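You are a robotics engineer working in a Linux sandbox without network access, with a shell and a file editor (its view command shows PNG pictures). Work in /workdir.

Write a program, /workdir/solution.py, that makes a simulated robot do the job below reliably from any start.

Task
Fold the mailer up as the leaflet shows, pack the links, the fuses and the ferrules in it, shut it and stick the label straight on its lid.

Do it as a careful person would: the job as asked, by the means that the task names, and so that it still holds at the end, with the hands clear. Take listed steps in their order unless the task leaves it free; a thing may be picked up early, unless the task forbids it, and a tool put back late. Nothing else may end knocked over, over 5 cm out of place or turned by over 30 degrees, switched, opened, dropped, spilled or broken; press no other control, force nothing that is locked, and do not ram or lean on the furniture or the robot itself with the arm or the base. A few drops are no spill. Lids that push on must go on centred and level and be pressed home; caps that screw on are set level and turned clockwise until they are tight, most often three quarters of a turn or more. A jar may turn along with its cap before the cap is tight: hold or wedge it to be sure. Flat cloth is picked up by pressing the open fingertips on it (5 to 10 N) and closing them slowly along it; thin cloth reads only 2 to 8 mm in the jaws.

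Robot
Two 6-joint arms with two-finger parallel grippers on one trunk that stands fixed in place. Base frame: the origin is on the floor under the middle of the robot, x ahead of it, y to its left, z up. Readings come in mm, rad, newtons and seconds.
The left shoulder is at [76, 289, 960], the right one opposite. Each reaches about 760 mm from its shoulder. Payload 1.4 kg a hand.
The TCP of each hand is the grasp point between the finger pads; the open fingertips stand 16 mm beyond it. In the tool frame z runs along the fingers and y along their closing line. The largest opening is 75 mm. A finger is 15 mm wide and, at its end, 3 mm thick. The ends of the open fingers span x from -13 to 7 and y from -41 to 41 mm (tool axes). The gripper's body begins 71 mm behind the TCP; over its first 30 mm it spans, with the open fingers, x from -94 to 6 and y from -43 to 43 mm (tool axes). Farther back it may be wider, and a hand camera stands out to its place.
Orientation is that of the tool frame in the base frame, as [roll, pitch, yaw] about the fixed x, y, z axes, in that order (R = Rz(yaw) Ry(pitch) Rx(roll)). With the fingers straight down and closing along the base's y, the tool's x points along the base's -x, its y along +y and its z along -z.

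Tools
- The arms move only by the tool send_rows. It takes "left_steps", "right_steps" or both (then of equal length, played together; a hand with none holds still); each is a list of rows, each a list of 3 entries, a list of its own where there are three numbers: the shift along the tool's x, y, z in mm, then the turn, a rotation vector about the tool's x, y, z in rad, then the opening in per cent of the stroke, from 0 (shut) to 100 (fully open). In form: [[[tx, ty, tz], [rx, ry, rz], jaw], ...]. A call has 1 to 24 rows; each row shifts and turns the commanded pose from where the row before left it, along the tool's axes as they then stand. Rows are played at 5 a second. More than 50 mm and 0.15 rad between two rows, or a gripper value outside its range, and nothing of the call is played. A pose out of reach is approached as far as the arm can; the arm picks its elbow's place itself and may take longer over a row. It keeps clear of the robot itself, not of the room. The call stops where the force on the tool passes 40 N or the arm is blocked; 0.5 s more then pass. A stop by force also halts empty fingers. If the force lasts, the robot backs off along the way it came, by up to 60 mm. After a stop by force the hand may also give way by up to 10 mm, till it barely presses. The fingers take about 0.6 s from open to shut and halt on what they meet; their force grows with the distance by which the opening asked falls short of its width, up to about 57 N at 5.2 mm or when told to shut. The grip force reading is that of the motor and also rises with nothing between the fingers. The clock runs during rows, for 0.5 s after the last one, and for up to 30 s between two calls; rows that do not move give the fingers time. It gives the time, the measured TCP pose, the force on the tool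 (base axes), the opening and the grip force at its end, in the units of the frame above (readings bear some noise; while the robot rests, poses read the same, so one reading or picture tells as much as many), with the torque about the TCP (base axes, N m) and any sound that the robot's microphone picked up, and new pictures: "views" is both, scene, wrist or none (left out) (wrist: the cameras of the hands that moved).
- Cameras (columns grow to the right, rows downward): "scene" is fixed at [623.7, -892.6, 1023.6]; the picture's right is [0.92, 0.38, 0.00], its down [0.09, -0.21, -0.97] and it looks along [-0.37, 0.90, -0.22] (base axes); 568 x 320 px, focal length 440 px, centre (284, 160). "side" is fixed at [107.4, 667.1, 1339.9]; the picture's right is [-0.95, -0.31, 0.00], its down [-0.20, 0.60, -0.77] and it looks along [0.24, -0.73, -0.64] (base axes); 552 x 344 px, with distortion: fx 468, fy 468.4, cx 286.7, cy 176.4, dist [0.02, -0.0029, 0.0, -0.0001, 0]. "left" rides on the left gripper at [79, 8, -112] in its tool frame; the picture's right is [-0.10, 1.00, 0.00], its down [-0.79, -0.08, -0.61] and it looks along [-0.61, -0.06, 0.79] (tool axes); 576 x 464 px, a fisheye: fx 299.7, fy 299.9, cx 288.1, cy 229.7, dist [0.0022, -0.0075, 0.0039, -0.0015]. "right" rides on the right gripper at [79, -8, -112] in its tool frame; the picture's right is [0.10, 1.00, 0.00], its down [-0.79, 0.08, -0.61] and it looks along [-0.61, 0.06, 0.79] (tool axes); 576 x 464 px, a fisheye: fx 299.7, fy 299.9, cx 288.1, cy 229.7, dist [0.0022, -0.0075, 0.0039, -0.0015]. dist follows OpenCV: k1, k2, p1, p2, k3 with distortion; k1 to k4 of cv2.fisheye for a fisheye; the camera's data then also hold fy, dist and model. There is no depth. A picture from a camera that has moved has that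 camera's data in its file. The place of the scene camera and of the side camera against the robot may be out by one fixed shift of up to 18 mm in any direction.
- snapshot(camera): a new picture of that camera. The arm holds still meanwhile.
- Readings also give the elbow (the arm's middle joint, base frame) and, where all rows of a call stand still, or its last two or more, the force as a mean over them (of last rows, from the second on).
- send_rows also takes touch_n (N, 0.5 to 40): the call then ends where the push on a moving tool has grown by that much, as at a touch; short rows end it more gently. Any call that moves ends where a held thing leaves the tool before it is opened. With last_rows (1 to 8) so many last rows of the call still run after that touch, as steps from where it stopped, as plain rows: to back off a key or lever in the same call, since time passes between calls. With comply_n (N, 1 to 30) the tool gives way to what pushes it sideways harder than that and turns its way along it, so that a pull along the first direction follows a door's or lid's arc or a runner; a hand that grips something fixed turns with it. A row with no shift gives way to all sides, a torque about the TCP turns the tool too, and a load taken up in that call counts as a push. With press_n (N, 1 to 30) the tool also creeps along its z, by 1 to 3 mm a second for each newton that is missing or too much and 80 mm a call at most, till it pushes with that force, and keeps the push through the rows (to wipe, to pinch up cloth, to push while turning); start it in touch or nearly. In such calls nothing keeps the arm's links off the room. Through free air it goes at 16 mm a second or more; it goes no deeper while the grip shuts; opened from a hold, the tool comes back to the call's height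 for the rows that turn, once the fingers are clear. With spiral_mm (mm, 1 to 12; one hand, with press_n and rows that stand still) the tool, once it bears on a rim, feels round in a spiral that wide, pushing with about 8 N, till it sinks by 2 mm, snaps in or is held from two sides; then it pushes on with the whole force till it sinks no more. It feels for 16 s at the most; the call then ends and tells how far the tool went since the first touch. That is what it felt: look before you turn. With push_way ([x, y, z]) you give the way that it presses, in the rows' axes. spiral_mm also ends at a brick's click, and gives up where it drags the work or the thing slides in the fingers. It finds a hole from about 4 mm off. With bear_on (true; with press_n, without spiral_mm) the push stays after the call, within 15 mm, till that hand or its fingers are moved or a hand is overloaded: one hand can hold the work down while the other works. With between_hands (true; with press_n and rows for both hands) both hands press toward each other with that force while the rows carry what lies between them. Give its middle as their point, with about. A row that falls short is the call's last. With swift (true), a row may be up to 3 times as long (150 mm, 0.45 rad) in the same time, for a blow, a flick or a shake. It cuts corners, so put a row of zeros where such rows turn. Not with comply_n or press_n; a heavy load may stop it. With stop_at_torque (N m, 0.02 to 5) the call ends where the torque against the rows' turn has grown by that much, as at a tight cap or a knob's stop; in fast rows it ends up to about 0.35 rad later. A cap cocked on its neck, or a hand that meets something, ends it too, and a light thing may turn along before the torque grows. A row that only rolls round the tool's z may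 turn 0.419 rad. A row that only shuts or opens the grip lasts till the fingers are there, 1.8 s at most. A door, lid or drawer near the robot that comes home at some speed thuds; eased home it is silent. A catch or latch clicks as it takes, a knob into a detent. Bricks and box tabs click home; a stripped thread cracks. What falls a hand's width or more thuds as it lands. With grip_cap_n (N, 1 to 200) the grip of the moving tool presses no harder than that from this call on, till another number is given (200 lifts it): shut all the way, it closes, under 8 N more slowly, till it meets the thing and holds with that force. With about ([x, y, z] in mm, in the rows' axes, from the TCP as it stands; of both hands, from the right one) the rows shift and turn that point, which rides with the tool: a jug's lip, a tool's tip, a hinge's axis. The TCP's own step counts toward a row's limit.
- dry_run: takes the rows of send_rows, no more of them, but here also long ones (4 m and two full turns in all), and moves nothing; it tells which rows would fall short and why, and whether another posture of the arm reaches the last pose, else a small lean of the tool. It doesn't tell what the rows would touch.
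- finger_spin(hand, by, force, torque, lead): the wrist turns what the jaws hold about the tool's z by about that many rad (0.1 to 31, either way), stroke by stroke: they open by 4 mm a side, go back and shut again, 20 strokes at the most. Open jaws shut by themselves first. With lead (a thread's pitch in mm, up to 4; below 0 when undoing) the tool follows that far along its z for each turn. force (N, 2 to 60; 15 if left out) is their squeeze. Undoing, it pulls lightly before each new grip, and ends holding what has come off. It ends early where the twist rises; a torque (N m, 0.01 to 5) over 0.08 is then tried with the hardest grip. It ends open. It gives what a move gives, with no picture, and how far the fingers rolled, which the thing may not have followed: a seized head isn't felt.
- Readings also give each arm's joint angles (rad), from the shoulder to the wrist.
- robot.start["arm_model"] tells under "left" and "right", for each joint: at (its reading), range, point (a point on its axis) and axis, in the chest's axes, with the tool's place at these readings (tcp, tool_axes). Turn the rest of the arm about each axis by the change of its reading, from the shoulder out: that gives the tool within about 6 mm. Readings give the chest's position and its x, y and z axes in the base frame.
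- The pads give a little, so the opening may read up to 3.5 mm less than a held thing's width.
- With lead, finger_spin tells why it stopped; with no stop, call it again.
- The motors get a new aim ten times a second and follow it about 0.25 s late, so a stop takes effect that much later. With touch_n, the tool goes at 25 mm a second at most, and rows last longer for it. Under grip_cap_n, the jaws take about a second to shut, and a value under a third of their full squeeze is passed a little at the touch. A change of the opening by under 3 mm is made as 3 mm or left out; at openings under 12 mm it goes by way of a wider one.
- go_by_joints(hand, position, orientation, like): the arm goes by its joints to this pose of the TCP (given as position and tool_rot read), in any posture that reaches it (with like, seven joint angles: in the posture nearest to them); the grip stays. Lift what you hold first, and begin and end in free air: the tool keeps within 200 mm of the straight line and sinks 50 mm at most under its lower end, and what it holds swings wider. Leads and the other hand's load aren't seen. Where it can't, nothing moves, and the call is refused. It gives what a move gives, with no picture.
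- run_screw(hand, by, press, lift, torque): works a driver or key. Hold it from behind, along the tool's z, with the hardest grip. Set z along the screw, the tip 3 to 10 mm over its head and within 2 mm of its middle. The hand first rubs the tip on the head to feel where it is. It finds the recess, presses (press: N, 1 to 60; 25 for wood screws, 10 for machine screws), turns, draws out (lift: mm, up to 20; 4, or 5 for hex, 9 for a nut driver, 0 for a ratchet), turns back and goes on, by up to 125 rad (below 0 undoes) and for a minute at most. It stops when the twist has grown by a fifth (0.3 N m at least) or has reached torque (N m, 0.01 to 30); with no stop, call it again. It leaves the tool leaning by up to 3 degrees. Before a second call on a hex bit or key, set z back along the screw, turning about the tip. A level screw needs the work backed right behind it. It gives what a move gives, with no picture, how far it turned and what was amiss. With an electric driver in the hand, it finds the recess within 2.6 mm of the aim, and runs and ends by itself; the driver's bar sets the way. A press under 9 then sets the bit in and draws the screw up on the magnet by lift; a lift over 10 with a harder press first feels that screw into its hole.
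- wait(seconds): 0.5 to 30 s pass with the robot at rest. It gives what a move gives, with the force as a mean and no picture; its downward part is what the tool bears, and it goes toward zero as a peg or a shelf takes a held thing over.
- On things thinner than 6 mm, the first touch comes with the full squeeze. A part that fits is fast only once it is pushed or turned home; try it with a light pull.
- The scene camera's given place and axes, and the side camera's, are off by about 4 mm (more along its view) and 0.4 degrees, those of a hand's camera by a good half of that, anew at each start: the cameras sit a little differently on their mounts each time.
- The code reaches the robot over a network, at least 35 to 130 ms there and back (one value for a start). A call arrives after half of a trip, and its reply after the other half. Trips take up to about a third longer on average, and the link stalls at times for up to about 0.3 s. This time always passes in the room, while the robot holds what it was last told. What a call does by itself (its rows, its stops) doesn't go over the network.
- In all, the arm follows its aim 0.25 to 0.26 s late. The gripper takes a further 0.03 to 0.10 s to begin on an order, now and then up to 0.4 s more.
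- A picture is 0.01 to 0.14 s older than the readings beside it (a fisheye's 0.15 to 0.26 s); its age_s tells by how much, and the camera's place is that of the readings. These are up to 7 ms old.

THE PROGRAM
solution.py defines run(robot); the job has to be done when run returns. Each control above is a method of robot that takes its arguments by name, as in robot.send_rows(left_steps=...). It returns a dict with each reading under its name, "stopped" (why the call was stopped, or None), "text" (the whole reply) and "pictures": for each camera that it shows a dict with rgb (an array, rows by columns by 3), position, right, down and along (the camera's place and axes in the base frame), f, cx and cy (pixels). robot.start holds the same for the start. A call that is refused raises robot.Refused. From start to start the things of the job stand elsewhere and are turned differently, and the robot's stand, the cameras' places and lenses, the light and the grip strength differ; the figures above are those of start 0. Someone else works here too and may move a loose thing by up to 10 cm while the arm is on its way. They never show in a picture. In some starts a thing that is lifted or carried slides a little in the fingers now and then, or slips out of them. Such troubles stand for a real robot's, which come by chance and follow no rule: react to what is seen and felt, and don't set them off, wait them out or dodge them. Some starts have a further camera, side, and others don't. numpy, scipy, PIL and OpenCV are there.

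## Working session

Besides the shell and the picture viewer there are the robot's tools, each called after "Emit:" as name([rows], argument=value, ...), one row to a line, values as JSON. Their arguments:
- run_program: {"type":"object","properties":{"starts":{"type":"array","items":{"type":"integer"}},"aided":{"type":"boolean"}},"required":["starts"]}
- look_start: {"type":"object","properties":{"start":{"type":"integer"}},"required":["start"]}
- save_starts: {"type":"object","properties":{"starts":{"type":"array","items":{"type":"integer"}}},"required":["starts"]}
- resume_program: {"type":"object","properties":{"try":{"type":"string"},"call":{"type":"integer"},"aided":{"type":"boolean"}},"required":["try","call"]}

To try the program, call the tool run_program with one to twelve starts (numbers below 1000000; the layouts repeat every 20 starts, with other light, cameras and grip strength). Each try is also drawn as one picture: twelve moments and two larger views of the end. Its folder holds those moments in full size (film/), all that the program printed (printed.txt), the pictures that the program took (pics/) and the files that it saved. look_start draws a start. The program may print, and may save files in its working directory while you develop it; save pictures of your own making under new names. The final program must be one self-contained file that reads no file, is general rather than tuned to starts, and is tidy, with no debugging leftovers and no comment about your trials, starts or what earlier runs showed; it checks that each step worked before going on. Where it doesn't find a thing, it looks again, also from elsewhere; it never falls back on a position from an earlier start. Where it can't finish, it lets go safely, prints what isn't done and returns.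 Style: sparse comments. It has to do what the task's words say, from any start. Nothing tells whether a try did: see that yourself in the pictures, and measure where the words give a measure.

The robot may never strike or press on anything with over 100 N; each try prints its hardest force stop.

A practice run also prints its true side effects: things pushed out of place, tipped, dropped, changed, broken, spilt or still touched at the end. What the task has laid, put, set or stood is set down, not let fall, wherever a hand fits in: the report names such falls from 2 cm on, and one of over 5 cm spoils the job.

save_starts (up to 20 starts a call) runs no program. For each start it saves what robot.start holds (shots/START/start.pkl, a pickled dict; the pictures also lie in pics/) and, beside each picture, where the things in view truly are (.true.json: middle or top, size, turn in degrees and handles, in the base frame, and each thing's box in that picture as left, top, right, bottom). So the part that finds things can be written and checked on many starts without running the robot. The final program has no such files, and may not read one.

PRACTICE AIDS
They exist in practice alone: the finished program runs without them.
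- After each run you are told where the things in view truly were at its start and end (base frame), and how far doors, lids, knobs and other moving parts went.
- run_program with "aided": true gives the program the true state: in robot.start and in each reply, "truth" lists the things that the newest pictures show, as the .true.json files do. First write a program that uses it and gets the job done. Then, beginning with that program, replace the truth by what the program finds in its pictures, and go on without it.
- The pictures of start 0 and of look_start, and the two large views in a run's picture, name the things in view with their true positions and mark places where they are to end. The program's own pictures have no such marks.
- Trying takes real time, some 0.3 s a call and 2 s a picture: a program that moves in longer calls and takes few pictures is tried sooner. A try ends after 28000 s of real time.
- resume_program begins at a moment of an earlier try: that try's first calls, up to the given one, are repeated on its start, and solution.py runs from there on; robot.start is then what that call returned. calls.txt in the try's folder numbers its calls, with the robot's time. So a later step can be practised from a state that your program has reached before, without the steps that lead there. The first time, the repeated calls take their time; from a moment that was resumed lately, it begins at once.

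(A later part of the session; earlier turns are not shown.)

Emit:
run_program(starts=[140,141,142,143,144,145,146,147,148,149])

```text
start 140: the program ran to its end; ended at 894 s after 435 calls; force stops 0; side effects: none; picture: runs/155_start140/film.png
truly, at the start (base frame, mm): mailer middle [279.0, 31.0, 721.0], turned -111.0 degrees; links middle [483.0, -191.0, 737.0], turned 5.0 degrees; mailer inside top [283.0, 29.0, 723.0], turned -111.0 degrees; fuses middle [489.0, -269.0, 737.0], turned 5.0 degrees; ferrules middle [495.0, -346.0, 737.0], turned 5.0 degrees; label middle [397.0, 340.0, 795.0], turned -91.0 degrees; mailer left front ear middle [235.0, 157.0, 721.0], turned to -0.0 degrees (shut 90.0, open 0.0); mailer front wall middle [198.0, 61.0, 721.0], turned to 0.0 degrees (shut 90.0, open 0.0); mailer left outer wall middle [321.0, 142.0, 721.0], turned to -0.0 degrees (shut 90.0, open 0.0); mailer right inner wall middle [210.0, -153.0, 721.0], turned to 0.0 degrees (shut 90.0, open 0.0); mailer right back ear middle [323.0, -96.0, 721.0], turned to 0.0 degrees (shut 90.0, open 0.0); mailer left wall top middle [335.0, 178.0, 721.0], turned to -0.0 degrees (shut 90.0, open 0.0); mailer right lid wing middle [405.0, -122.0, 721.0], turned to 0.0 degrees (shut 90.0, open 0.0); mailer right wall top middle [224.0, -117.0, 721.0], turned to -0.0 degrees (shut 90.0, open 0.0); mailer left back ear middle [395.0, 97.0, 721.0], turned to 0.0 degrees (shut 90.0, open 0.0); mailer back wall middle [361.0, 0.0, 721.0], turned to -0.0 degrees (shut 90.0, open 0.0)
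truly, at the end (base frame, mm): mailer middle [379.0, -21.0, 721.0], turned -92.0 degrees; links middle [385.0, -21.0, 731.0], turned -1.0 degrees; mailer inside top [383.0, -21.0, 723.0], turned -92.0 degrees; fuses middle [389.0, -21.0, 747.0], turned -1.0 degrees; ferrules middle [379.0, -21.0, 763.0], turned -3.0 degrees; label middle [377.0, -43.0, 792.0], turned -93.0 degrees; mailer right wall top middle [376.0, -101.0, 792.0], turned to 94.2 degrees (shut 90.0, open 0.0); mailer left wall top middle [382.0, 59.0, 792.0], turned to 92.0 degrees (shut 90.0, open 0.0); mailer right outer wall middle [376.0, -104.0, 757.0], turned to 89.6 degrees (shut 90.0, open 0.0); mailer right front ear middle [347.0, -100.0, 756.0], turned to 89.5 degrees (shut 90.0, open 0.0); mailer right lid wing middle [378.0, -93.0, 764.0], turned to 89.4 degrees (shut 90.0, open 0.0); mailer left outer wall middle [382.0, 63.0, 757.0], turned to 89.6 degrees (shut 90.0, open 0.0); mailer right inner wall middle [376.0, -97.0, 757.0], turned to 85.2 degrees (shut 90.0, open 0.0); mailer left lid wing middle [384.0, 51.0, 764.0], turned to 89.4 degrees (shut 90.0, open 0.0); mailer left front ear middle [353.0, 60.0, 756.0], turned to 89.5 degrees (shut 90.0, open 0.0); mailer left inner wall middle [382.0, 56.0, 758.0], turned to 87.5 degrees (shut 90.0, open 0.0)
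truly, parts that move: mailer left front ear turns from 90 (shut) to 0 (open) degrees: -0 at the start, -34.2 to 168.4 on the way, 89.5 at the end; mailer front wall turns from 90 (shut) to 0 (open) degrees: 0 at the start, 0 to 150.4 on the way, 89.3 at the end; mailer left outer wall turns from 90 (shut) to 0 (open) degrees: -0 at the start, -0 to 90.4 on the way, 89.6 at the end; mailer right inner wall turns from 90 (shut) to 0 (open) degrees: 0 at the start, 0 to 124.7 on the way, 85.2 at the end; mailer right back ear turns from 90 (shut) to 0 (open) degrees: 0 at the start, -46 to 160.1 on the way, 89.5 at the end; mailer left wall top turns from 90 (shut) to 0 (open) degrees: -0 at the start, -0.6 to 92.2 on the way, 92 at the end; mailer right lid wing turns from 90 (shut) to 0 (open) degrees: 0 at the start, -7.9 to 150.9 on the way, 89.4 at the end; mailer right wall top turns from 90 (shut) to 0 (open) degrees: -0 at the start, -0.7 to 95 on the way, 94.2 at the end
The mailer is folded, packed, shut and labelled.

start 141: the program ran to its end; ended at 805 s after 376 calls; force stops 0; side effects: none; picture: runs/155_start141/film.png
truly, at the start (base frame, mm): mailer middle [307.0, -41.0, 721.0], turned -77.0 degrees; links middle [493.0, -207.0, 737.0], turned -4.0 degrees; mailer inside top [311.0, -40.0, 723.0], turned -77.0 degrees; fuses middle [488.0, -284.0, 737.0], turned -4.0 degrees; ferrules middle [482.0, -362.0, 737.0], turned -4.0 degrees; label middle [393.0, 342.0, 795.0], turned -90.0 degrees; mailer left outer wall middle [279.0, 74.0, 721.0], turned to -0.0 degrees (shut 90.0, open 0.0); mailer left front ear middle [200.0, 39.0, 721.0], turned to -0.0 degrees (shut 90.0, open 0.0); mailer left wall top middle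 [270.0, 112.0, 721.0], turned to -0.0 degrees (shut 90.0, open 0.0); mailer front wall middle [222.0, -62.0, 721.0], turned to 0.0 degrees (shut 90.0, open 0.0); mailer left back ear middle [366.0, 78.0, 721.0], turned to 0.0 degrees (shut 90.0, open 0.0); mailer left inner wall middle [261.0, 149.0, 721.0], turned to -0.0 degrees (shut 90.0, open 0.0); mailer back wall middle [391.0, -21.0, 721.0], turned to -0.0 degrees (shut 90.0, open 0.0); mailer right front ear middle [247.0, -161.0, 721.0], turned to -0.0 degrees (shut 90.0, open 0.0); mailer left lid wing middle [451.0, 94.0, 721.0], turned to 0.0 degrees (shut 90.0, open 0.0); mailer right outer wall middle [334.0, -157.0, 721.0], turned to -0.0 degrees (shut 90.0, open 0.0)
truly, at the end (base frame, mm): mailer middle [374.0, -7.0, 721.0], turned -93.0 degrees; links middle [381.0, -8.0, 731.0], turned -3.0 degrees; mailer inside top [378.0, -7.0, 723.0], turned -93.0 degrees; fuses middle [378.0, -8.0, 747.0], turned -4.0 degrees; ferrules middle [376.0, -7.0, 763.0], turned -3.0 degrees; label middle [374.0, -26.0, 792.0], turned -94.0 degrees; mailer right wall top middle [370.0, -87.0, 792.0], turned to 91.0 degrees (shut 90.0, open 0.0); mailer left wall top middle [379.0, 73.0, 792.0], turned to 94.1 degrees (shut 90.0, open 0.0); mailer right outer wall middle [370.0, -90.0, 757.0], turned to 89.6 degrees (shut 90.0, open 0.0); mailer left outer wall middle [379.0, 76.0, 757.0], turned to 89.6 degrees (shut 90.0, open 0.0); mailer right front ear middle [341.0, -86.0, 756.0], turned to 89.5 degrees (shut 90.0, open 0.0); mailer right lid wing middle [373.0, -79.0, 764.0], turned to 90.2 degrees (shut 90.0, open 0.0); mailer left front ear middle [349.0, 74.0, 756.0], turned to 89.5 degrees (shut 90.0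, open 0.0); mailer right inner wall middle [370.0, -83.0, 758.0], turned to 88.5 degrees (shut 90.0, open 0.0); mailer left lid wing middle [380.0, 65.0, 764.0], turned to 90.4 degrees (shut 90.0, open 0.0); mailer left inner wall middle [378.0, 69.0, 757.0], turned to 85.3 degrees (shut 90.0, open 0.0)
truly, parts that move: mailer left outer wall turns from 90 (shut) to 0 (open) degrees: -0 at the start, -0 to 90.4 on the way, 89.6 at the end; mailer left front ear turns from 90 (shut) to 0 (open) degrees: -0 at the start, -49.9 to 171.6 on the way, 89.5 at the end; mailer left wall top turns from 90 (shut) to 0 (open) degrees: -0 at the start, -0.7 to 94.3 on the way, 94.1 at the end; mailer front wall turns from 90 (shut) to 0 (open) degrees: 0 at the start, 0 to 154.8 on the way, 89.3 at the end; mailer left back ear turns from 90 (shut) to 0 (open) degrees: 0 at the start, -52.3 to 168.9 on the way, 89.5 at the end; mailer left inner wall turns from 90 (shut) to 0 (open) degrees: -0 at the start, -0 to 124.9 on the way, 85.3 at the end; mailer back wall turns from 90 (shut) to 0 (open) degrees: -0 at the start, -1.5 to 154.9 on the way, 91.1 at the end; mailer right front ear turns from 90 (shut) to 0 (open) degrees: -0 at the start, -49.9 to 171.9 on the way, 89.5 at the end
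The mailer is folded, packed, shut and labelled.

start 142: the program ran to its end; ended at 889 s after 415 calls; force stops 0; side effects: none; picture: runs/155_start142/film.png
truly, at the start (base frame, mm): mailer middle [270.0, -45.0, 721.0], turned -112.0 degrees; links middle [463.0, -273.0, 737.0], turned 3.0 degrees; mailer inside top [273.0, -46.0, 723.0], turned -112.0 degrees; fuses middle [467.0, -351.0, 737.0], turned 3.0 degrees; ferrules middle [470.0, -429.0, 737.0], turned 3.0 degrees; label middle [396.0, 298.0, 795.0], turned -91.0 degrees; mailer left outer wall middle [314.0, 66.0, 721.0], turned to -0.0 degrees (shut 90.0, open 0.0); spares board middle [459.0, -352.0, 724.0], turned -87.0 degrees; mailer left front ear middle [228.0, 82.0, 721.0], turned to -0.0 degrees (shut 90.0, open 0.0); mailer front wall middle [189.0, -13.0, 721.0], turned to 0.0 degrees (shut 90.0, open 0.0); mailer left wall top middle [328.0, 102.0, 721.0], turned to -0.0 degrees (shut 90.0, open 0.0); mailer left back ear middle [387.0, 19.0, 721.0], turned to 0.0 degrees (shut 90.0, open 0.0); mailer back wall middle [351.0, -77.0, 721.0], turned to -0.0 degrees (shut 90.0, open 0.0); mailer right lid wing middle [393.0, -200.0, 721.0], turned to 0.0 degrees (shut 90.0, open 0.0); mailer left inner wall middle [342.0, 137.0, 721.0], turned to -0.0 degrees (shut 90.0, open 0.0); mailer right back ear middle [311.0, -172.0, 721.0], turned to 0.0 degrees (shut 90.0, open 0.0)
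truly, at the end (base frame, mm): mailer middle [384.0, -6.0, 721.0], turned -91.0 degrees; links middle [390.0, -8.0, 731.0], turned 0.0 degrees; mailer inside top [388.0, -7.0, 723.0], turned -91.0 degrees; fuses middle [388.0, -7.0, 747.0], turned 0.0 degrees; ferrules middle [387.0, -8.0, 763.0], turned -1.0 degrees; label middle [384.0, -28.0, 792.0], turned -91.0 degrees; mailer left wall top middle [385.0, 74.0, 792.0], turned to 94.1 degrees (shut 90.0, open 0.0); mailer right wall top middle [383.0, -87.0, 793.0], turned to 86.8 degrees (shut 90.0, open 0.0); mailer left outer wall middle [385.0, 77.0, 757.0], turned to 89.6 degrees (shut 90.0, open 0.0); mailer right outer wall middle [383.0, -90.0, 757.0], turned to 89.6 degrees (shut 90.0, open 0.0); mailer left front ear middle [356.0, 74.0, 756.0], turned to 89.5 degrees (shut 90.0, open 0.0); mailer left lid wing middle [387.0, 65.0, 764.0], turned to 90.1 degrees (shut 90.0, open 0.0); mailer right lid wing middle [386.0, -79.0, 764.0], turned to 89.2 degrees (shut 90.0, open 0.0); mailer right inner wall middle [383.0, -83.0, 758.0], turned to 92.6 degrees (shut 90.0, open 0.0); mailer left inner wall middle [385.0, 70.0, 757.0], turned to 85.3 degrees (shut 90.0, open 0.0); mailer left back ear middle [413.0, 73.0, 755.0], turned to 89.5 degrees (shut 90.0, open 0.0)
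truly, parts that move: mailer left outer wall turns from 90 (shut) to 0 (open) degrees: -0 at the start, -0 to 90.6 on the way, 89.6 at the end; mailer left front ear turns from 90 (shut) to 0 (open) degrees: -0 at the start, -38.5 to 167.4 on the way, 89.5 at the end; mailer front wall turns from 90 (shut) to 0 (open) degrees: 0 at the start, 0 to 151.5 on the way, 89.3 at the end; mailer left wall top turns from 90 (shut) to 0 (open) degrees: -0 at the start, -0.9 to 94.4 on the way, 94.1 at the end; mailer left back ear turns from 90 (shut) to 0 (open) degrees: 0 at the start, -54.8 to 166.4 on the way, 89.5 at the end; mailer back wall turns from 90 (shut) to 0 (open) degrees: -0 at the start, -0 to 155.7 on the way, 91.1 at the end; mailer right lid wing turns from 90 (shut) to 0 (open) degrees: 0 at the start, -5.5 to 150.4 on the way, 89.2 at the end; mailer left inner wall turns from 90 (shut) to 0 (open) degrees: -0 at the start, -0 to 125.7 on the way, 85.3 at the end
Trying again: the back wall stands at 84 degrees
The mailer is folded, packed, shut and labelled.

start 143: the program ran to its end; ended at 850 s after 401 calls; force stops 0; side effects: none; picture: runs/155_start143/film.png
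truly, at the start (base frame, mm): mailer middle [246.0, 37.0, 721.0], turned -104.0 degrees; links middle [511.0, -176.0, 737.0], turned -8.0 degrees; mailer inside top [250.0, 36.0, 723.0], turned -104.0 degrees; fuses middle [501.0, -253.0, 737.0], turned -8.0 degrees; ferrules middle [490.0, -331.0, 737.0], turned -8.0 degrees; label middle [377.0, 401.0, 795.0], turned -88.0 degrees; mailer left back ear middle [354.0, 115.0, 721.0], turned to 0.0 degrees (shut 90.0, open 0.0); mailer left lid wing middle [436.0, 89.0, 721.0], turned to 0.0 degrees (shut 90.0, open 0.0); mailer left wall top middle [285.0, 190.0, 721.0], turned to -0.0 degrees (shut 90.0, open 0.0); mailer left outer wall middle [275.0, 152.0, 721.0], turned to -0.0 degrees (shut 90.0, open 0.0); mailer left inner wall middle [294.0, 226.0, 721.0], turned to -0.0 degrees (shut 90.0, open 0.0); mailer back wall middle [330.0, 15.0, 721.0], turned to -0.0 degrees (shut 90.0, open 0.0); mailer lid middle [413.0, -6.0, 721.0], turned to -0.0 degrees (shut 90.0, open 0.0); mailer left front ear middle [188.0, 157.0, 721.0], turned to -0.0 degrees (shut 90.0, open 0.0); mailer tuck flap middle [492.0, -26.0, 721.0], turned to 0.0 degrees (shut 90.0, open 0.0); mailer front wall middle [162.0, 58.0, 721.0], turned to 0.0 degrees (shut 90.0, open 0.0)
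truly, at the end (base frame, mm): mailer middle [389.0, -13.0, 721.0], turned -88.0 degrees; links middle [396.0, -15.0, 731.0], turned 4.0 degrees; mailer inside top [393.0, -13.0, 723.0], turned -88.0 degrees; fuses middle [398.0, -13.0, 747.0], turned 3.0 degrees; ferrules middle [398.0, -13.0, 763.0], turned 4.0 degrees; label middle [387.0, -33.0, 792.0], turned -88.0 degrees; mailer left wall top middle [386.0, 67.0, 792.0], turned to 94.5 degrees (shut 90.0, open 0.0); mailer right wall top middle [392.0, -93.0, 792.0], turned to 93.8 degrees (shut 90.0, open 0.0); mailer left outer wall middle [386.0, 70.0, 757.0], turned to 89.6 degrees (shut 90.0, open 0.0); mailer left front ear middle [357.0, 66.0, 756.0], turned to 89.5 degrees (shut 90.0, open 0.0); mailer right outer wall middle [392.0, -97.0, 757.0], turned to 89.6 degrees (shut 90.0, open 0.0); mailer left lid wing middle [388.0, 57.0, 764.0], turned to 94.0 degrees (shut 90.0, open 0.0); mailer left inner wall middle [386.0, 63.0, 757.0], turned to 84.9 degrees (shut 90.0, open 0.0); mailer right lid wing middle [394.0, -84.0, 764.0], turned to 91.3 degrees (shut 90.0, open 0.0); mailer right inner wall middle [392.0, -90.0, 757.0], turned to 85.6 degrees (shut 90.0, open 0.0); mailer left back ear middle [414.0, 68.0, 755.0], turned to 89.5 degrees (shut 90.0, open 0.0)
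truly, parts that move: mailer left back ear turns from 90 (shut) to 0 (open) degrees: 0 at the start, -41.8 to 162.8 on the way, 89.5 at the end; mailer left lid wing turns from 90 (shut) to 0 (open) degrees: 0 at the start, -0.4 to 158.6 on the way, 94 at the end; mailer left wall top turns from 90 (shut) to 0 (open) degrees: -0 at the start, -0.9 to 94.8 on the way, 94.5 at the end; mailer left outer wall turns from 90 (shut) to 0 (open) degrees: -0 at the start, -0 to 90.4 on the way, 89.6 at the end; mailer left inner wall turns from 90 (shut) to 0 (open) degrees: -0 at the start, -0 to 125.6 on the way, 84.9 at the end; mailer back wall turns from 90 (shut) to 0 (open) degrees: -0 at the start, -0.8 to 151.9 on the way, 91.1 at the end; mailer lid turns from 90 (shut) to 0 (open) degrees: -0 at the start, -8.8 to 91.5 on the way, 91.5 at the end; mailer left front ear turns from 90 (shut) to 0 (open) degrees: -0 at the start, -31.5 to 168.6 on the way, 89.5 at the end
The mailer is folded, packed, shut and labelled.

start 144: the program ran to its end; ended at 816 s after 377 calls; force stops 0; side effects: none; picture: runs/155_start144/film.png
truly, at the start (base frame, mm): mailer middle [412.0, 105.0, 721.0], turned -65.0 degrees; links middle [583.0, -169.0, 737.0], turned -5.0 degrees; mailer inside top [416.0, 107.0, 723.0], turned -65.0 degrees; fuses middle [576.0, -247.0, 737.0], turned -5.0 degrees; ferrules middle [569.0, -324.0, 737.0], turned -5.0 degrees; label middle [474.0, 366.0, 795.0], turned -89.0 degrees; mailer left outer wall middle [362.0, 213.0, 721.0], turned to -0.0 degrees (shut 90.0, open 0.0); mailer left back ear middle [447.0, 234.0, 721.0], turned to 0.0 degrees (shut 90.0, open 0.0); mailer left wall top middle [346.0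, 249.0, 721.0], turned to -0.0 degrees (shut 90.0, open 0.0); mailer left front ear middle [291.0, 163.0, 721.0], turned to -0.0 degrees (shut 90.0, open 0.0); mailer back wall middle [491.0, 142.0, 721.0], turned to -0.0 degrees (shut 90.0, open 0.0); mailer left inner wall middle [330.0, 283.0, 721.0], turned to -0.0 degrees (shut 90.0, open 0.0); mailer front wall middle [333.0, 69.0, 721.0], turned to 0.0 degrees (shut 90.0, open 0.0); mailer left lid wing middle [527.0, 266.0, 721.0], turned to 0.0 degrees (shut 90.0, open 0.0); mailer lid middle [569.0, 177.0, 721.0], turned to -0.0 degrees (shut 90.0, open 0.0); label feeder middle [520.0, 367.0, 757.0], turned -89.0 degrees
truly, at the end (base frame, mm): mailer middle [393.0, -1.0, 721.0], turned -89.0 degrees; links middle [401.0, -4.0, 731.0], turned 2.0 degrees; mailer inside top [397.0, -1.0, 723.0], turned -89.0 degrees; fuses middle [400.0, -4.0, 747.0], turned 2.0 degrees; ferrules middle [401.0, -2.0, 763.0], turned 2.0 degrees; label middle [390.0, -20.0, 792.0], turned -89.0 degrees; mailer right wall top middle [395.0, -81.0, 793.0], turned to 87.9 degrees (shut 90.0, open 0.0); mailer left wall top middle [392.0, 79.0, 792.0], turned to 93.1 degrees (shut 90.0, open 0.0); mailer right outer wall middle [395.0, -85.0, 757.0], turned to 89.6 degrees (shut 90.0, open 0.0); mailer left outer wall middle [392.0, 82.0, 757.0], turned to 89.6 degrees (shut 90.0, open 0.0); mailer left front ear middle [363.0, 78.0, 756.0], turned to 89.5 degrees (shut 90.0, open 0.0); mailer right front ear middle [365.0, -82.0, 756.0], turned to 89.5 degrees (shut 90.0, open 0.0); mailer right lid wing middle [397.0, -72.0, 764.0], turned to 92.8 degrees (shut 90.0, open 0.0); mailer right inner wall middle [394.0, -78.0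, 758.0], turned to 91.5 degrees (shut 90.0, open 0.0); mailer left lid wing middle [394.0, 70.0, 764.0], turned to 91.7 degrees (shut 90.0, open 0.0); mailer left inner wall middle [392.0, 75.0, 758.0], turned to 86.3 degrees (shut 90.0, open 0.0)
truly, parts that move: mailer left outer wall turns from 90 (shut) to 0 (open) degrees: -0 at the start, -0 to 90.5 on the way, 89.6 at the end; mailer left back ear turns from 90 (shut) to 0 (open) degrees: 0 at the start, -52.6 to 165.2 on the way, 89.5 at the end; mailer left wall top turns from 90 (shut) to 0 (open) degrees: -0 at the start, -0.9 to 93.4 on the way, 93.1 at the end; mailer left front ear turns from 90 (shut) to 0 (open) degrees: -0 at the start, -33.6 to 169.9 on the way, 89.5 at the end; mailer back wall turns from 90 (shut) to 0 (open) degrees: -0 at the start, -0.8 to 155.4 on the way, 91.1 at the end; mailer left inner wall turns from 90 (shut) to 0 (open) degrees: -0 at the start, -0 to 125.1 on the way, 86.3 at the end; mailer front wall turns from 90 (shut) to 0 (open) degrees: 0 at the start, 0 to 150.2 on the way, 89.3 at the end; mailer left lid wing turns from 90 (shut) to 0 (open) degrees: 0 at the start, 0 to 154.7 on the way, 91.7 at the end
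The mailer is folded, packed, shut and labelled.

start 145: the program ran to its end; ended at 828 s after 391 calls; force stops 0; side effects: none; picture: runs/155_start145/film.png
truly, at the start (base frame, mm): mailer middle [351.0, 0.0, 721.0], turned -80.0 degrees; links middle [543.0, -144.0, 737.0], turned -4.0 degrees; mailer inside top [355.0, 1.0, 723.0], turned -80.0 degrees; fuses middle [537.0, -222.0, 737.0], turned -4.0 degrees; ferrules middle [531.0, -300.0, 737.0], turned -4.0 degrees; label middle [442.0, 405.0, 795.0], turned -91.0 degrees; mailer left front ear middle [249.0, 86.0, 721.0], turned to -0.0 degrees (shut 90.0, open 0.0); mailer left outer wall middle [330.0, 117.0, 721.0], turned to -0.0 degrees (shut 90.0, open 0.0); mailer front wall middle [266.0, -15.0, 721.0], turned to 0.0 degrees (shut 90.0, open 0.0); mailer left wall top middle [323.0, 156.0, 721.0], turned to -0.0 degrees (shut 90.0, open 0.0); mailer left inner wall middle [317.0, 193.0, 721.0], turned to -0.0 degrees (shut 90.0, open 0.0); mailer left back ear middle [417.0, 117.0, 721.0], turned to 0.0 degrees (shut 90.0, open 0.0); mailer back wall middle [437.0, 16.0, 721.0], turned to -0.0 degrees (shut 90.0, open 0.0); mailer right front ear middle [285.0, -116.0, 721.0], turned to -0.0 degrees (shut 90.0, open 0.0); mailer right outer wall middle [372.0, -117.0, 721.0], turned to -0.0 degrees (shut 90.0, open 0.0); mailer left lid wing middle [503.0, 127.0, 721.0], turned to 0.0 degrees (shut 90.0, open 0.0)
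truly, at the end (base frame, mm): mailer middle [398.0, -13.0, 721.0], turned -91.0 degrees; links middle [406.0, -14.0, 731.0], turned 0.0 degrees; mailer inside top [402.0, -13.0, 723.0], turned -91.0 degrees; fuses middle [403.0, -14.0, 747.0], turned 1.0 degrees; ferrules middle [405.0, -10.0, 763.0], turned 0.0 degrees; label middle [398.0, -34.0, 792.0], turned -90.0 degrees; mailer right wall top middle [397.0, -93.0, 793.0], turned to 84.7 degrees (shut 90.0, open 0.0); mailer left wall top middle [399.0, 67.0, 792.0], turned to 94.4 degrees (shut 90.0, open 0.0); mailer right outer wall middle [397.0, -97.0, 757.0], turned to 89.6 degrees (shut 90.0, open 0.0); mailer right front ear middle [368.0, -93.0, 756.0], turned to 89.5 degrees (shut 90.0, open 0.0); mailer left outer wall middle [399.0, 70.0, 757.0], turned to 89.6 degrees (shut 90.0, open 0.0); mailer right lid wing middle [399.0, -85.0, 764.0], turned to 91.2 degrees (shut 90.0, open 0.0); mailer right inner wall middle [397.0, -90.0, 759.0], turned to 94.7 degrees (shut 90.0, open 0.0); mailer left front ear middle [370.0, 67.0, 756.0], turned to 89.5 degrees (shut 90.0, open 0.0); mailer left lid wing middle [401.0, 59.0, 764.0], turned to 90.1 degrees (shut 90.0, open 0.0); mailer left inner wall middle [399.0, 63.0, 757.0], turned to 85.0 degrees (shut 90.0, open 0.0)
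truly, parts that move: mailer left front ear turns from 90 (shut) to 0 (open) degrees: -0 at the start, -40.3 to 167.2 on the way, 89.5 at the end; mailer left outer wall turns from 90 (shut) to 0 (open) degrees: -0 at the start, -0 to 90.4 on the way, 89.6 at the end; mailer front wall turns from 90 (shut) to 0 (open) degrees: 0 at the start, 0 to 152 on the way, 89.3 at the end; mailer left wall top turns from 90 (shut) to 0 (open) degrees: -0 at the start, -0.7 to 94.8 on the way, 94.4 at the end; mailer left inner wall turns from 90 (shut) to 0 (open) degrees: -0 at the start, -0 to 125.4 on the way, 85 at the end; mailer left back ear turns from 90 (shut) to 0 (open) degrees: 0 at the start, -53.2 to 157.6 on the way, 89.5 at the end; mailer back wall turns from 90 (shut) to 0 (open) degrees: -0 at the start, -0.4 to 155.6 on the way, 91.1 at the end; mailer right front ear turns from 90 (shut) to 0 (open) degrees: -0 at the start, -40.3 to 168.5 on the way, 89.5 at the end
The mailer is folded, packed, shut and labelled.

start 146: the program ran to its end; ended at 801 s after 384 calls; force stops 0; side effects: none; picture: runs/155_start146/film.png
truly, at the start (base frame, mm): mailer middle [301.0, 89.0, 721.0], turned -88.0 degrees; links middle [503.0, -129.0, 737.0], turned -10.0 degrees; mailer inside top [305.0, 89.0, 723.0], turned -88.0 degrees; fuses middle [489.0, -205.0, 737.0], turned -10.0 degrees; ferrules middle [475.0, -282.0, 737.0], turned -10.0 degrees; label middle [403.0, 416.0, 795.0], turned -91.0 degrees; mailer left outer wall middle [297.0, 208.0, 721.0], turned to -0.0 degrees (shut 90.0, open 0.0); mailer back wall middle [388.0, 92.0, 721.0], turned to -0.0 degrees (shut 90.0, open 0.0); mailer front wall middle [214.0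, 87.0, 721.0], turned to 0.0 degrees (shut 90.0, open 0.0); mailer left back ear middle [383.0, 194.0, 721.0], turned to 0.0 degrees (shut 90.0, open 0.0); mailer left front ear middle [212.0, 189.0, 721.0], turned to -0.0 degrees (shut 90.0, open 0.0); mailer left wall top middle [296.0, 247.0, 721.0], turned to -0.0 degrees (shut 90.0, open 0.0); mailer right outer wall middle [304.0, -30.0, 721.0], turned to -0.0 degrees (shut 90.0, open 0.0); mailer left inner wall middle [295.0, 285.0, 721.0], turned to -0.0 degrees (shut 90.0, open 0.0); mailer right back ear middle [389.0, -11.0, 721.0], turned to 0.0 degrees (shut 90.0, open 0.0); mailer right front ear middle [218.0, -16.0, 721.0], turned to -0.0 degrees (shut 90.0, open 0.0)
truly, at the end (base frame, mm): mailer middle [374.0, -6.0, 721.0], turned -90.0 degrees; links middle [379.0, -7.0, 731.0], turned 1.0 degrees; mailer inside top [378.0, -6.0, 723.0], turned -90.0 degrees; fuses middle [380.0, -6.0, 747.0], turned 1.0 degrees; ferrules middle [379.0, -7.0, 763.0], turned 1.0 degrees; label middle [371.0, -25.0, 792.0], turned -89.0 degrees; mailer left wall top middle [373.0, 74.0, 792.0], turned to 91.7 degrees (shut 90.0, open 0.0); mailer right wall top middle [374.0, -87.0, 792.0], turned to 93.6 degrees (shut 90.0, open 0.0); mailer left outer wall middle [373.0, 77.0, 757.0], turned to 89.6 degrees (shut 90.0, open 0.0); mailer right outer wall middle [374.0, -90.0, 757.0], turned to 89.6 degrees (shut 90.0, open 0.0); mailer right front ear middle [345.0, -87.0, 756.0], turned to 89.5 degrees (shut 90.0, open 0.0); mailer left front ear middle [344.0, 74.0, 756.0], turned to 89.5 degrees (shut 90.0, open 0.0); mailer left lid wing middle [376.0, 66.0, 764.0], turned to 89.2 degrees (shut 90.0,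 open 0.0); mailer right lid wing middle [376.0, -78.0, 764.0], turned to 91.5 degrees (shut 90.0, open 0.0); mailer left inner wall middle [373.0, 70.0, 758.0], turned to 87.7 degrees (shut 90.0, open 0.0); mailer right inner wall middle [374.0, -83.0, 757.0], turned to 85.8 degrees (shut 90.0, open 0.0)
truly, parts that move: mailer left outer wall turns from 90 (shut) to 0 (open) degrees: -0 at the start, -0 to 90.4 on the way, 89.6 at the end; mailer back wall turns from 90 (shut) to 0 (open) degrees: -0 at the start, -3.3 to 152.6 on the way, 91.1 at the end; mailer front wall turns from 90 (shut) to 0 (open) degrees: 0 at the start, 0 to 153 on the way, 89.3 at the end; mailer left back ear turns from 90 (shut) to 0 (open) degrees: 0 at the start, -44.3 to 165.4 on the way, 89.5 at the end; mailer left front ear turns from 90 (shut) to 0 (open) degrees: -0 at the start, -43.9 to 170.8 on the way, 89.5 at the end; mailer left wall top turns from 90 (shut) to 0 (open) degrees: -0 at the start, -0.7 to 91.9 on the way, 91.7 at the end; mailer right outer wall turns from 90 (shut) to 0 (open) degrees: -0 at the start, -2.1 to 90.4 on the way, 89.6 at the end; mailer left inner wall turns from 90 (shut) to 0 (open) degrees: -0 at the start, -0 to 124.5 on the way, 87.7 at the end
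The mailer is folded, packed, shut and labelled.

start 147: the program ran to its end; ended at 777 s after 373 calls; force stops 0; side effects: none; picture: runs/155_start147/film.png
truly, at the start (base frame, mm): mailer middle [414.0, -27.0, 721.0], turned -95.0 degrees; links middle [561.0, -272.0, 737.0], turned 0.0 degrees; mailer inside top [418.0, -27.0, 723.0], turned -95.0 degrees; fuses middle [561.0, -350.0, 737.0], turned 0.0 degrees; ferrules middle [561.0, -428.0, 737.0], turned 0.0 degrees; label middle [486.0, 326.0, 795.0], turned -89.0 degrees; mailer left front ear middle [338.0, 83.0, 721.0], turned to -0.0 degrees (shut 90.0, open 0.0); mailer front wall middle [328.0, -19.0, 721.0], turned to 0.0 degrees (shut 90.0, open 0.0); mailer left outer wall middle [425.0, 92.0, 721.0], turned to -0.0 degrees (shut 90.0, open 0.0); mailer right front ear middle [319.0, -121.0, 721.0], turned to -0.0 degrees (shut 90.0, open 0.0); mailer left wall top middle [429.0, 130.0, 721.0], turned to -0.0 degrees (shut 90.0, open 0.0); mailer left inner wall middle [432.0, 168.0, 721.0], turned to -0.0 degrees (shut 90.0, open 0.0); mailer right outer wall middle [403.0, -145.0, 721.0], turned to -0.0 degrees (shut 90.0, open 0.0); mailer left back ear middle [509.0, 67.0, 721.0], turned to 0.0 degrees (shut 90.0, open 0.0); mailer back wall middle [501.0, -35.0, 721.0], turned to -0.0 degrees (shut 90.0, open 0.0); mailer right wall top middle [399.0, -184.0, 721.0], turned to -0.0 degrees (shut 90.0, open 0.0)
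truly, at the end (base frame, mm): mailer middle [387.0, -4.0, 721.0], turned -91.0 degrees; links middle [392.0, -6.0, 731.0], turned 1.0 degrees; mailer inside top [391.0, -4.0, 723.0], turned -91.0 degrees; fuses middle [389.0, -5.0, 747.0], turned 1.0 degrees; ferrules middle [386.0, -5.0, 763.0], turned 0.0 degrees; label middle [384.0, -25.0, 792.0], turned -91.0 degrees; mailer right wall top middle [386.0, -84.0, 793.0], turned to 88.5 degrees (shut 90.0, open 0.0); mailer left wall top middle [388.0, 76.0, 792.0], turned to 94.4 degrees (shut 90.0, open 0.0); mailer right outer wall middle [386.0, -87.0, 757.0], turned to 89.6 degrees (shut 90.0, open 0.0); mailer right front ear middle [357.0, -84.0, 756.0], turned to 89.5 degrees (shut 90.0, open 0.0); mailer left outer wall middle [388.0, 80.0, 757.0], turned to 89.6 degrees (shut 90.0, open 0.0); mailer right inner wall middle [386.0, -80.0, 758.0], turned to 90.9 degrees (shut 90.0, open 0.0); mailer right lid wing middle [389.0, -74.0, 764.0], turned to 94.4 degrees (shut 90.0, open 0.0); mailer left front ear middle [359.0, 76.0, 756.0], turned to 89.5 degrees (shut 90.0, open 0.0); mailer left lid wing middle [390.0, 67.0, 764.0], turned to 91.8 degrees (shut 90.0, open 0.0); mailer left inner wall middle [388.0, 73.0, 757.0], turned to 85.0 degrees (shut 90.0, open 0.0)
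truly, parts that move: mailer left front ear turns from 90 (shut) to 0 (open) degrees: -0 at the start, -33.2 to 167.9 on the way, 89.5 at the end; mailer front wall turns from 90 (shut) to 0 (open) degrees: 0 at the start, 0 to 150.1 on the way, 89.3 at the end; mailer left outer wall turns from 90 (shut) to 0 (open) degrees: -0 at the start, -0 to 90.4 on the way, 89.6 at the end; mailer right front ear turns from 90 (shut) to 0 (open) degrees: -0 at the start, -33.2 to 168.2 on the way, 89.5 at the end; mailer left wall top turns from 90 (shut) to 0 (open) degrees: -0 at the start, -0.7 to 94.6 on the way, 94.4 at the end; mailer left inner wall turns from 90 (shut) to 0 (open) degrees: -0 at the start, -0 to 124.8 on the way, 85 at the end; mailer right outer wall turns from 90 (shut) to 0 (open) degrees: -0 at the start, -1.1 to 90.4 on the way, 89.6 at the end; mailer left back ear turns from 90 (shut) to 0 (open) degrees: 0 at the start, -52.7 to 157.7 on the way, 89.5 at the end
The mailer is folded, packed, shut and labelled.

start 148: the program ran to its end; ended at 787 s after 361 calls; force stops 0; side effects: none; picture: runs/155_start148/film.png
truly, at the start (base frame, mm): mailer middle [301.0, 21.0, 721.0], turned -89.0 degrees; links middle [514.0, -378.0, 737.0], turned -96.0 degrees; mailer inside top [305.0, 21.0, 723.0], turned -89.0 degrees; fuses middle [436.0, -370.0, 737.0], turned -96.0 degrees; ferrules middle [358.0, -362.0, 737.0], turned -96.0 degrees; label middle [445.0, 427.0, 795.0], turned -92.0 degrees; mailer front wall middle [214.0, 19.0, 721.0], turned to -0.0 degrees (shut 90.0, open 0.0); mailer left front ear middle [214.0, 122.0, 721.0], turned to -0.0 degrees (shut 90.0, open 0.0); mailer left outer wall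 middle [299.0, 140.0, 721.0], turned to -0.0 degrees (shut 90.0, open 0.0); spares board middle [437.0, -362.0, 724.0], turned 174.0 degrees; mailer right inner wall middle [304.0, -175.0, 721.0], turned to -0.0 degrees (shut 90.0, open 0.0); mailer left wall top middle [298.0, 179.0, 721.0], turned to -0.0 degrees (shut 90.0, open 0.0); mailer back wall middle [388.0, 22.0, 721.0], turned to -0.0 degrees (shut 90.0, open 0.0); mailer left back ear middle [385.0, 125.0, 721.0], turned to 0.0 degrees (shut 90.0, open 0.0); mailer right wall top middle [304.0, -137.0, 721.0], turned to -0.0 degrees (shut 90.0, open 0.0); mailer right front ear middle [217.0, -83.0, 721.0], turned to -0.0 degrees (shut 90.0, open 0.0)
truly, at the end (base frame, mm): mailer middle [377.0, -19.0, 721.0], turned -91.0 degrees; links middle [386.0, -21.0, 731.0], turned -180.0 degrees; mailer inside top [381.0, -19.0, 723.0], turned -91.0 degrees; fuses middle [386.0, -19.0, 747.0], turned -179.0 degrees; ferrules middle [383.0, -20.0, 763.0], turned -180.0 degrees; label middle [375.0, -41.0, 792.0], turned -90.0 degrees; mailer left wall top middle [378.0, 62.0, 793.0], turned to 90.3 degrees (shut 90.0, open 0.0); mailer right wall top middle [376.0, -99.0, 792.0], turned to 94.0 degrees (shut 90.0, open 0.0); mailer left outer wall middle [378.0, 65.0, 757.0], turned to 89.6 degrees (shut 90.0, open 0.0); mailer right outer wall middle [376.0, -102.0, 757.0], turned to 89.6 degrees (shut 90.0, open 0.0); mailer left front ear middle [349.0, 62.0, 756.0], turned to 89.5 degrees (shut 90.0, open 0.0); mailer left lid wing middle [380.0, 52.0, 764.0], turned to 92.1 degrees (shut 90.0, open 0.0); mailer left inner wall middle [378.0, 58.0, 758.0], turned to 89.1 degrees (shut 90.0, open 0.0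); mailer right front ear middle [347.0, -98.0, 756.0], turned to 89.5 degrees (shut 90.0, open 0.0); mailer right lid wing middle [379.0, -91.0, 764.0], turned to 89.4 degrees (shut 90.0, open 0.0); mailer right inner wall middle [376.0, -95.0, 757.0], turned to 85.4 degrees (shut 90.0, open 0.0)
truly, parts that move: mailer front wall turns from 90 (shut) to 0 (open) degrees: -0 at the start, -0 to 151.7 on the way, 89.3 at the end; mailer left front ear turns from 90 (shut) to 0 (open) degrees: -0 at the start, -39.2 to 167.5 on the way, 89.5 at the end; mailer left outer wall turns from 90 (shut) to 0 (open) degrees: -0 at the start, -0 to 90.4 on the way, 89.6 at the end; mailer right inner wall turns from 90 (shut) to 0 (open) degrees: -0 at the start, -0 to 129.8 on the way, 85.4 at the end; mailer left wall top turns from 90 (shut) to 0 (open) degrees: -0 at the start, -0.8 to 90.4 on the way, 90.3 at the end; mailer back wall turns from 90 (shut) to 0 (open) degrees: -0 at the start, -0.6 to 151.8 on the way, 91.1 at the end; mailer left back ear turns from 90 (shut) to 0 (open) degrees: 0 at the start, -41.3 to 158 on the way, 89.5 at the end; mailer right wall top turns from 90 (shut) to 0 (open) degrees: -0 at the start, -1 to 94.3 on the way, 94 at the end
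The mailer is folded, packed, shut and labelled.

start 149: the program ran to its end; ended at 792 s after 378 calls; force stops 0; side effects: none; picture: runs/155_start149/film.png
truly, at the start (base frame, mm): mailer middle [366.0, -40.0, 721.0], turned -69.0 degrees; links middle [618.0, -279.0, 737.0], turned -8.0 degrees; mailer inside top [370.0, -39.0, 723.0], turned -69.0 degrees; fuses middle [607.0, -356.0, 737.0], turned -8.0 degrees; ferrules middle [595.0, -434.0, 737.0], turned -8.0 degrees; label middle [498.0, 264.0, 795.0], turned -92.0 degrees; label feeder middle [543.0, 262.0, 757.0], turned -92.0 degrees; mailer right front ear middle [324.0, -167.0, 721.0], turned to -0.0 degrees (shut 90.0, open 0.0); mailer right inner wall middle [437.0, -223.0, 721.0], turned to -0.0 degrees (shut 90.0, open 0.0); mailer right wall top middle [423.0, -188.0, 721.0], turned to -0.0 degrees (shut 90.0, open 0.0); mailer right outer wall middle [409.0, -151.0, 721.0], turned to -0.0 degrees (shut 90.0, open 0.0); mailer front wall middle [285.0, -72.0, 721.0], turned to 0.0 degrees (shut 90.0, open 0.0); mailer left inner wall middle [295.0, 142.0, 721.0], turned to 0.0 degrees (shut 90.0, open 0.0); mailer right back ear middle [483.0, -105.0, 721.0], turned to 0.0 degrees (shut 90.0, open 0.0); mailer left wall top middle [309.0, 107.0, 721.0], turned to 0.0 degrees (shut 90.0, open 0.0); mailer left lid wing middle [491.0, 113.0, 721.0], turned to -0.0 degrees (shut 90.0, open 0.0)
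truly, at the end (base frame, mm): mailer middle [387.0, -44.0, 721.0], turned -91.0 degrees; links middle [393.0, -45.0, 731.0], turned 0.0 degrees; mailer inside top [391.0, -44.0, 723.0], turned -91.0 degrees; fuses middle [390.0, -44.0, 747.0], turned 0.0 degrees; ferrules middle [389.0, -45.0, 763.0], turned -1.0 degrees; label middle [390.0, -66.0, 792.0], turned -91.0 degrees; mailer left wall top middle [388.0, 36.0, 793.0], turned to 89.8 degrees (shut 90.0, open 0.0); mailer right wall top middle [386.0, -125.0, 793.0], turned to 90.4 degrees (shut 90.0, open 0.0); mailer left outer wall middle [388.0, 39.0, 757.0], turned to 89.6 degrees (shut 90.0, open 0.0); mailer right outer wall middle [386.0, -128.0, 757.0], turned to 89.6 degrees (shut 90.0, open 0.0); mailer left front ear middle [359.0, 36.0, 756.0], turned to 89.5 degrees (shut 90.0, open 0.0); mailer right front ear middle [357.0, -124.0, 756.0], turned to 89.5 degrees (shut 90.0, open 0.0); mailer right lid wing middle [388.0, -116.0, 764.0], turned to 89.8 degrees (shut 90.0, open 0.0); mailer left inner wall middle [388.0, 32.0, 758.0], turned to 89.6 degrees (shut 90.0, open 0.0); mailer right inner wall middle [386.0, -121.0, 758.0], turned to 89.1 degrees (shut 90.0, open 0.0); mailer left lid wing middle [390.0, 25.0, 764.0], turned to 96.2 degrees (shut 90.0, open 0.0)
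truly, parts that move: mailer right front ear turns from 90 (shut) to 0 (open) degrees: -0 at the start, -40.5 to 172 on the way, 89.5 at the end; mailer right inner wall turns from 90 (shut) to 0 (open) degrees: -0 at the start, -0 to 125.3 on the way, 89.1 at the end; mailer right wall top turns from 90 (shut) to 0 (open) degrees: -0 at the start, -1 to 90.6 on the way, 90.4 at the end; mailer right outer wall turns from 90 (shut) to 0 (open) degrees: -0 at the start, -0.8 to 90.5 on the way, 89.6 at the end; mailer front wall turns from 90 (shut) to 0 (open) degrees: 0 at the start, 0 to 152.1 on the way, 89.3 at the end; mailer left inner wall turns from 90 (shut) to 0 (open) degrees: 0 at the start, 0 to 126.2 on the way, 89.6 at the end; mailer right back ear turns from 90 (shut) to 0 (open) degrees: 0 at the start, -55.8 to 159.8 on the way, 89.5 at the end; mailer left wall top turns from 90 (shut) to 0 (open) degrees: 0 at the start, -0.8 to 90 on the way, 89.8 at the end
The mailer is folded, packed, shut and labelled.
```

```bash
cd /workdir && cat src/[a-g]_*.py | cmp - solution.py && echo same && wc solution.py && ls && cat an.py | head -50
```

```text
same
 1941 10585 83886 solution.py
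an.py
ang.py
b.py
brd.py
build.py
calib1.pkl
calib1.py
calib2.py
calib3.py
clr.py
coll.py
coll2.py
d.py
dry.py
e1.py
e2.py
ed.py
f.sh
fing.py
fitcap.py
flatfit.py
geo.py
layouts.py
lg.sh
log.txt
lq.sh
lr.sh
mini.py
mont.py
old
peel.sh
peel2.sh
pics
q.py
r
rec.py
rep.py
runs
scan.py
see.py
shots
solution.py
src
st
start0
steps.py
steps_keep.py
steps_old.py
steps_v2.py
steps_v3.py
t.py
t2.py
t3.py
tab.py
v
w
x_cal.py
x_calib.py
x_card.py
x_dev.py
x_rig.py
# an.py N: anomalies of the last N runs
import sys,glob,re
for d in sorted(glob.glob('/workdir/runs/*'))[-int(sys.argv[1]):]:
    L=[re.sub(r'\s+',' ',l.strip()) for l in open(d+'/log.txt')]; out=[]; last={}; step=''; n=0; keep=0
    for l in L:
        m=re.match(r'\d+ (\w+) .*t=\d+',l)
        if m: step=re.sub(r' t=\d+','',l); n=0; continue
        l=re.sub(r' [LR](top|inner)[+-][5-7]\b(?!\()','',l)
        exp=re.findall(r'(\w+)([+-]\d+)\((\d+)\)(\??)',l); n+=bool(exp); why=''
        if re.search('##|TROUBLE|Error|leant|limit|out of reach|blocked|thud',l): why='!'; keep=0
        elif exp and n>1 and not re.search('trim|crease|stand_side|shut',step): why='again'
        elif any(abs(int(e))>11 and not q for _,e,_,q in exp): why='est'
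        elif ' spot ' in l and ('False' in l or max(map(abs,map(int,re.search(r'spot \w+ (\S+)',l).group(1).split(','))))>10): why='spot'
        elif (e:=re.search(r'\| e(\S+)',l)) and max(map(abs,map(int,e.group(1).split(","))))>9: why="place"
        elif re.search(r'FIT(-|0\.[01])',l): why='fit'
        if why: out.append(f'[{step}] {l[:150]}')
        for k,v in re.findall(r'(links|fuses|ferrules|label)@(\S+)',l): last[k]=v
        for k,v in re.findall(r'\b(tuck|[LR]wing|[LR]frontE|[LR]backE|[LR]inner)=(\d+)',l):
            if re.search(k+r'[+-]\d+\(',l): last.setdefault(k,[]).append(v)
    print('==',d[14:],L[-1][:40],*[f"{k}:{v if isinstance(v,str) else '/'.join(v)}" for k,v in last.items()])
    for o in out[:14]: print('  ',o)
```

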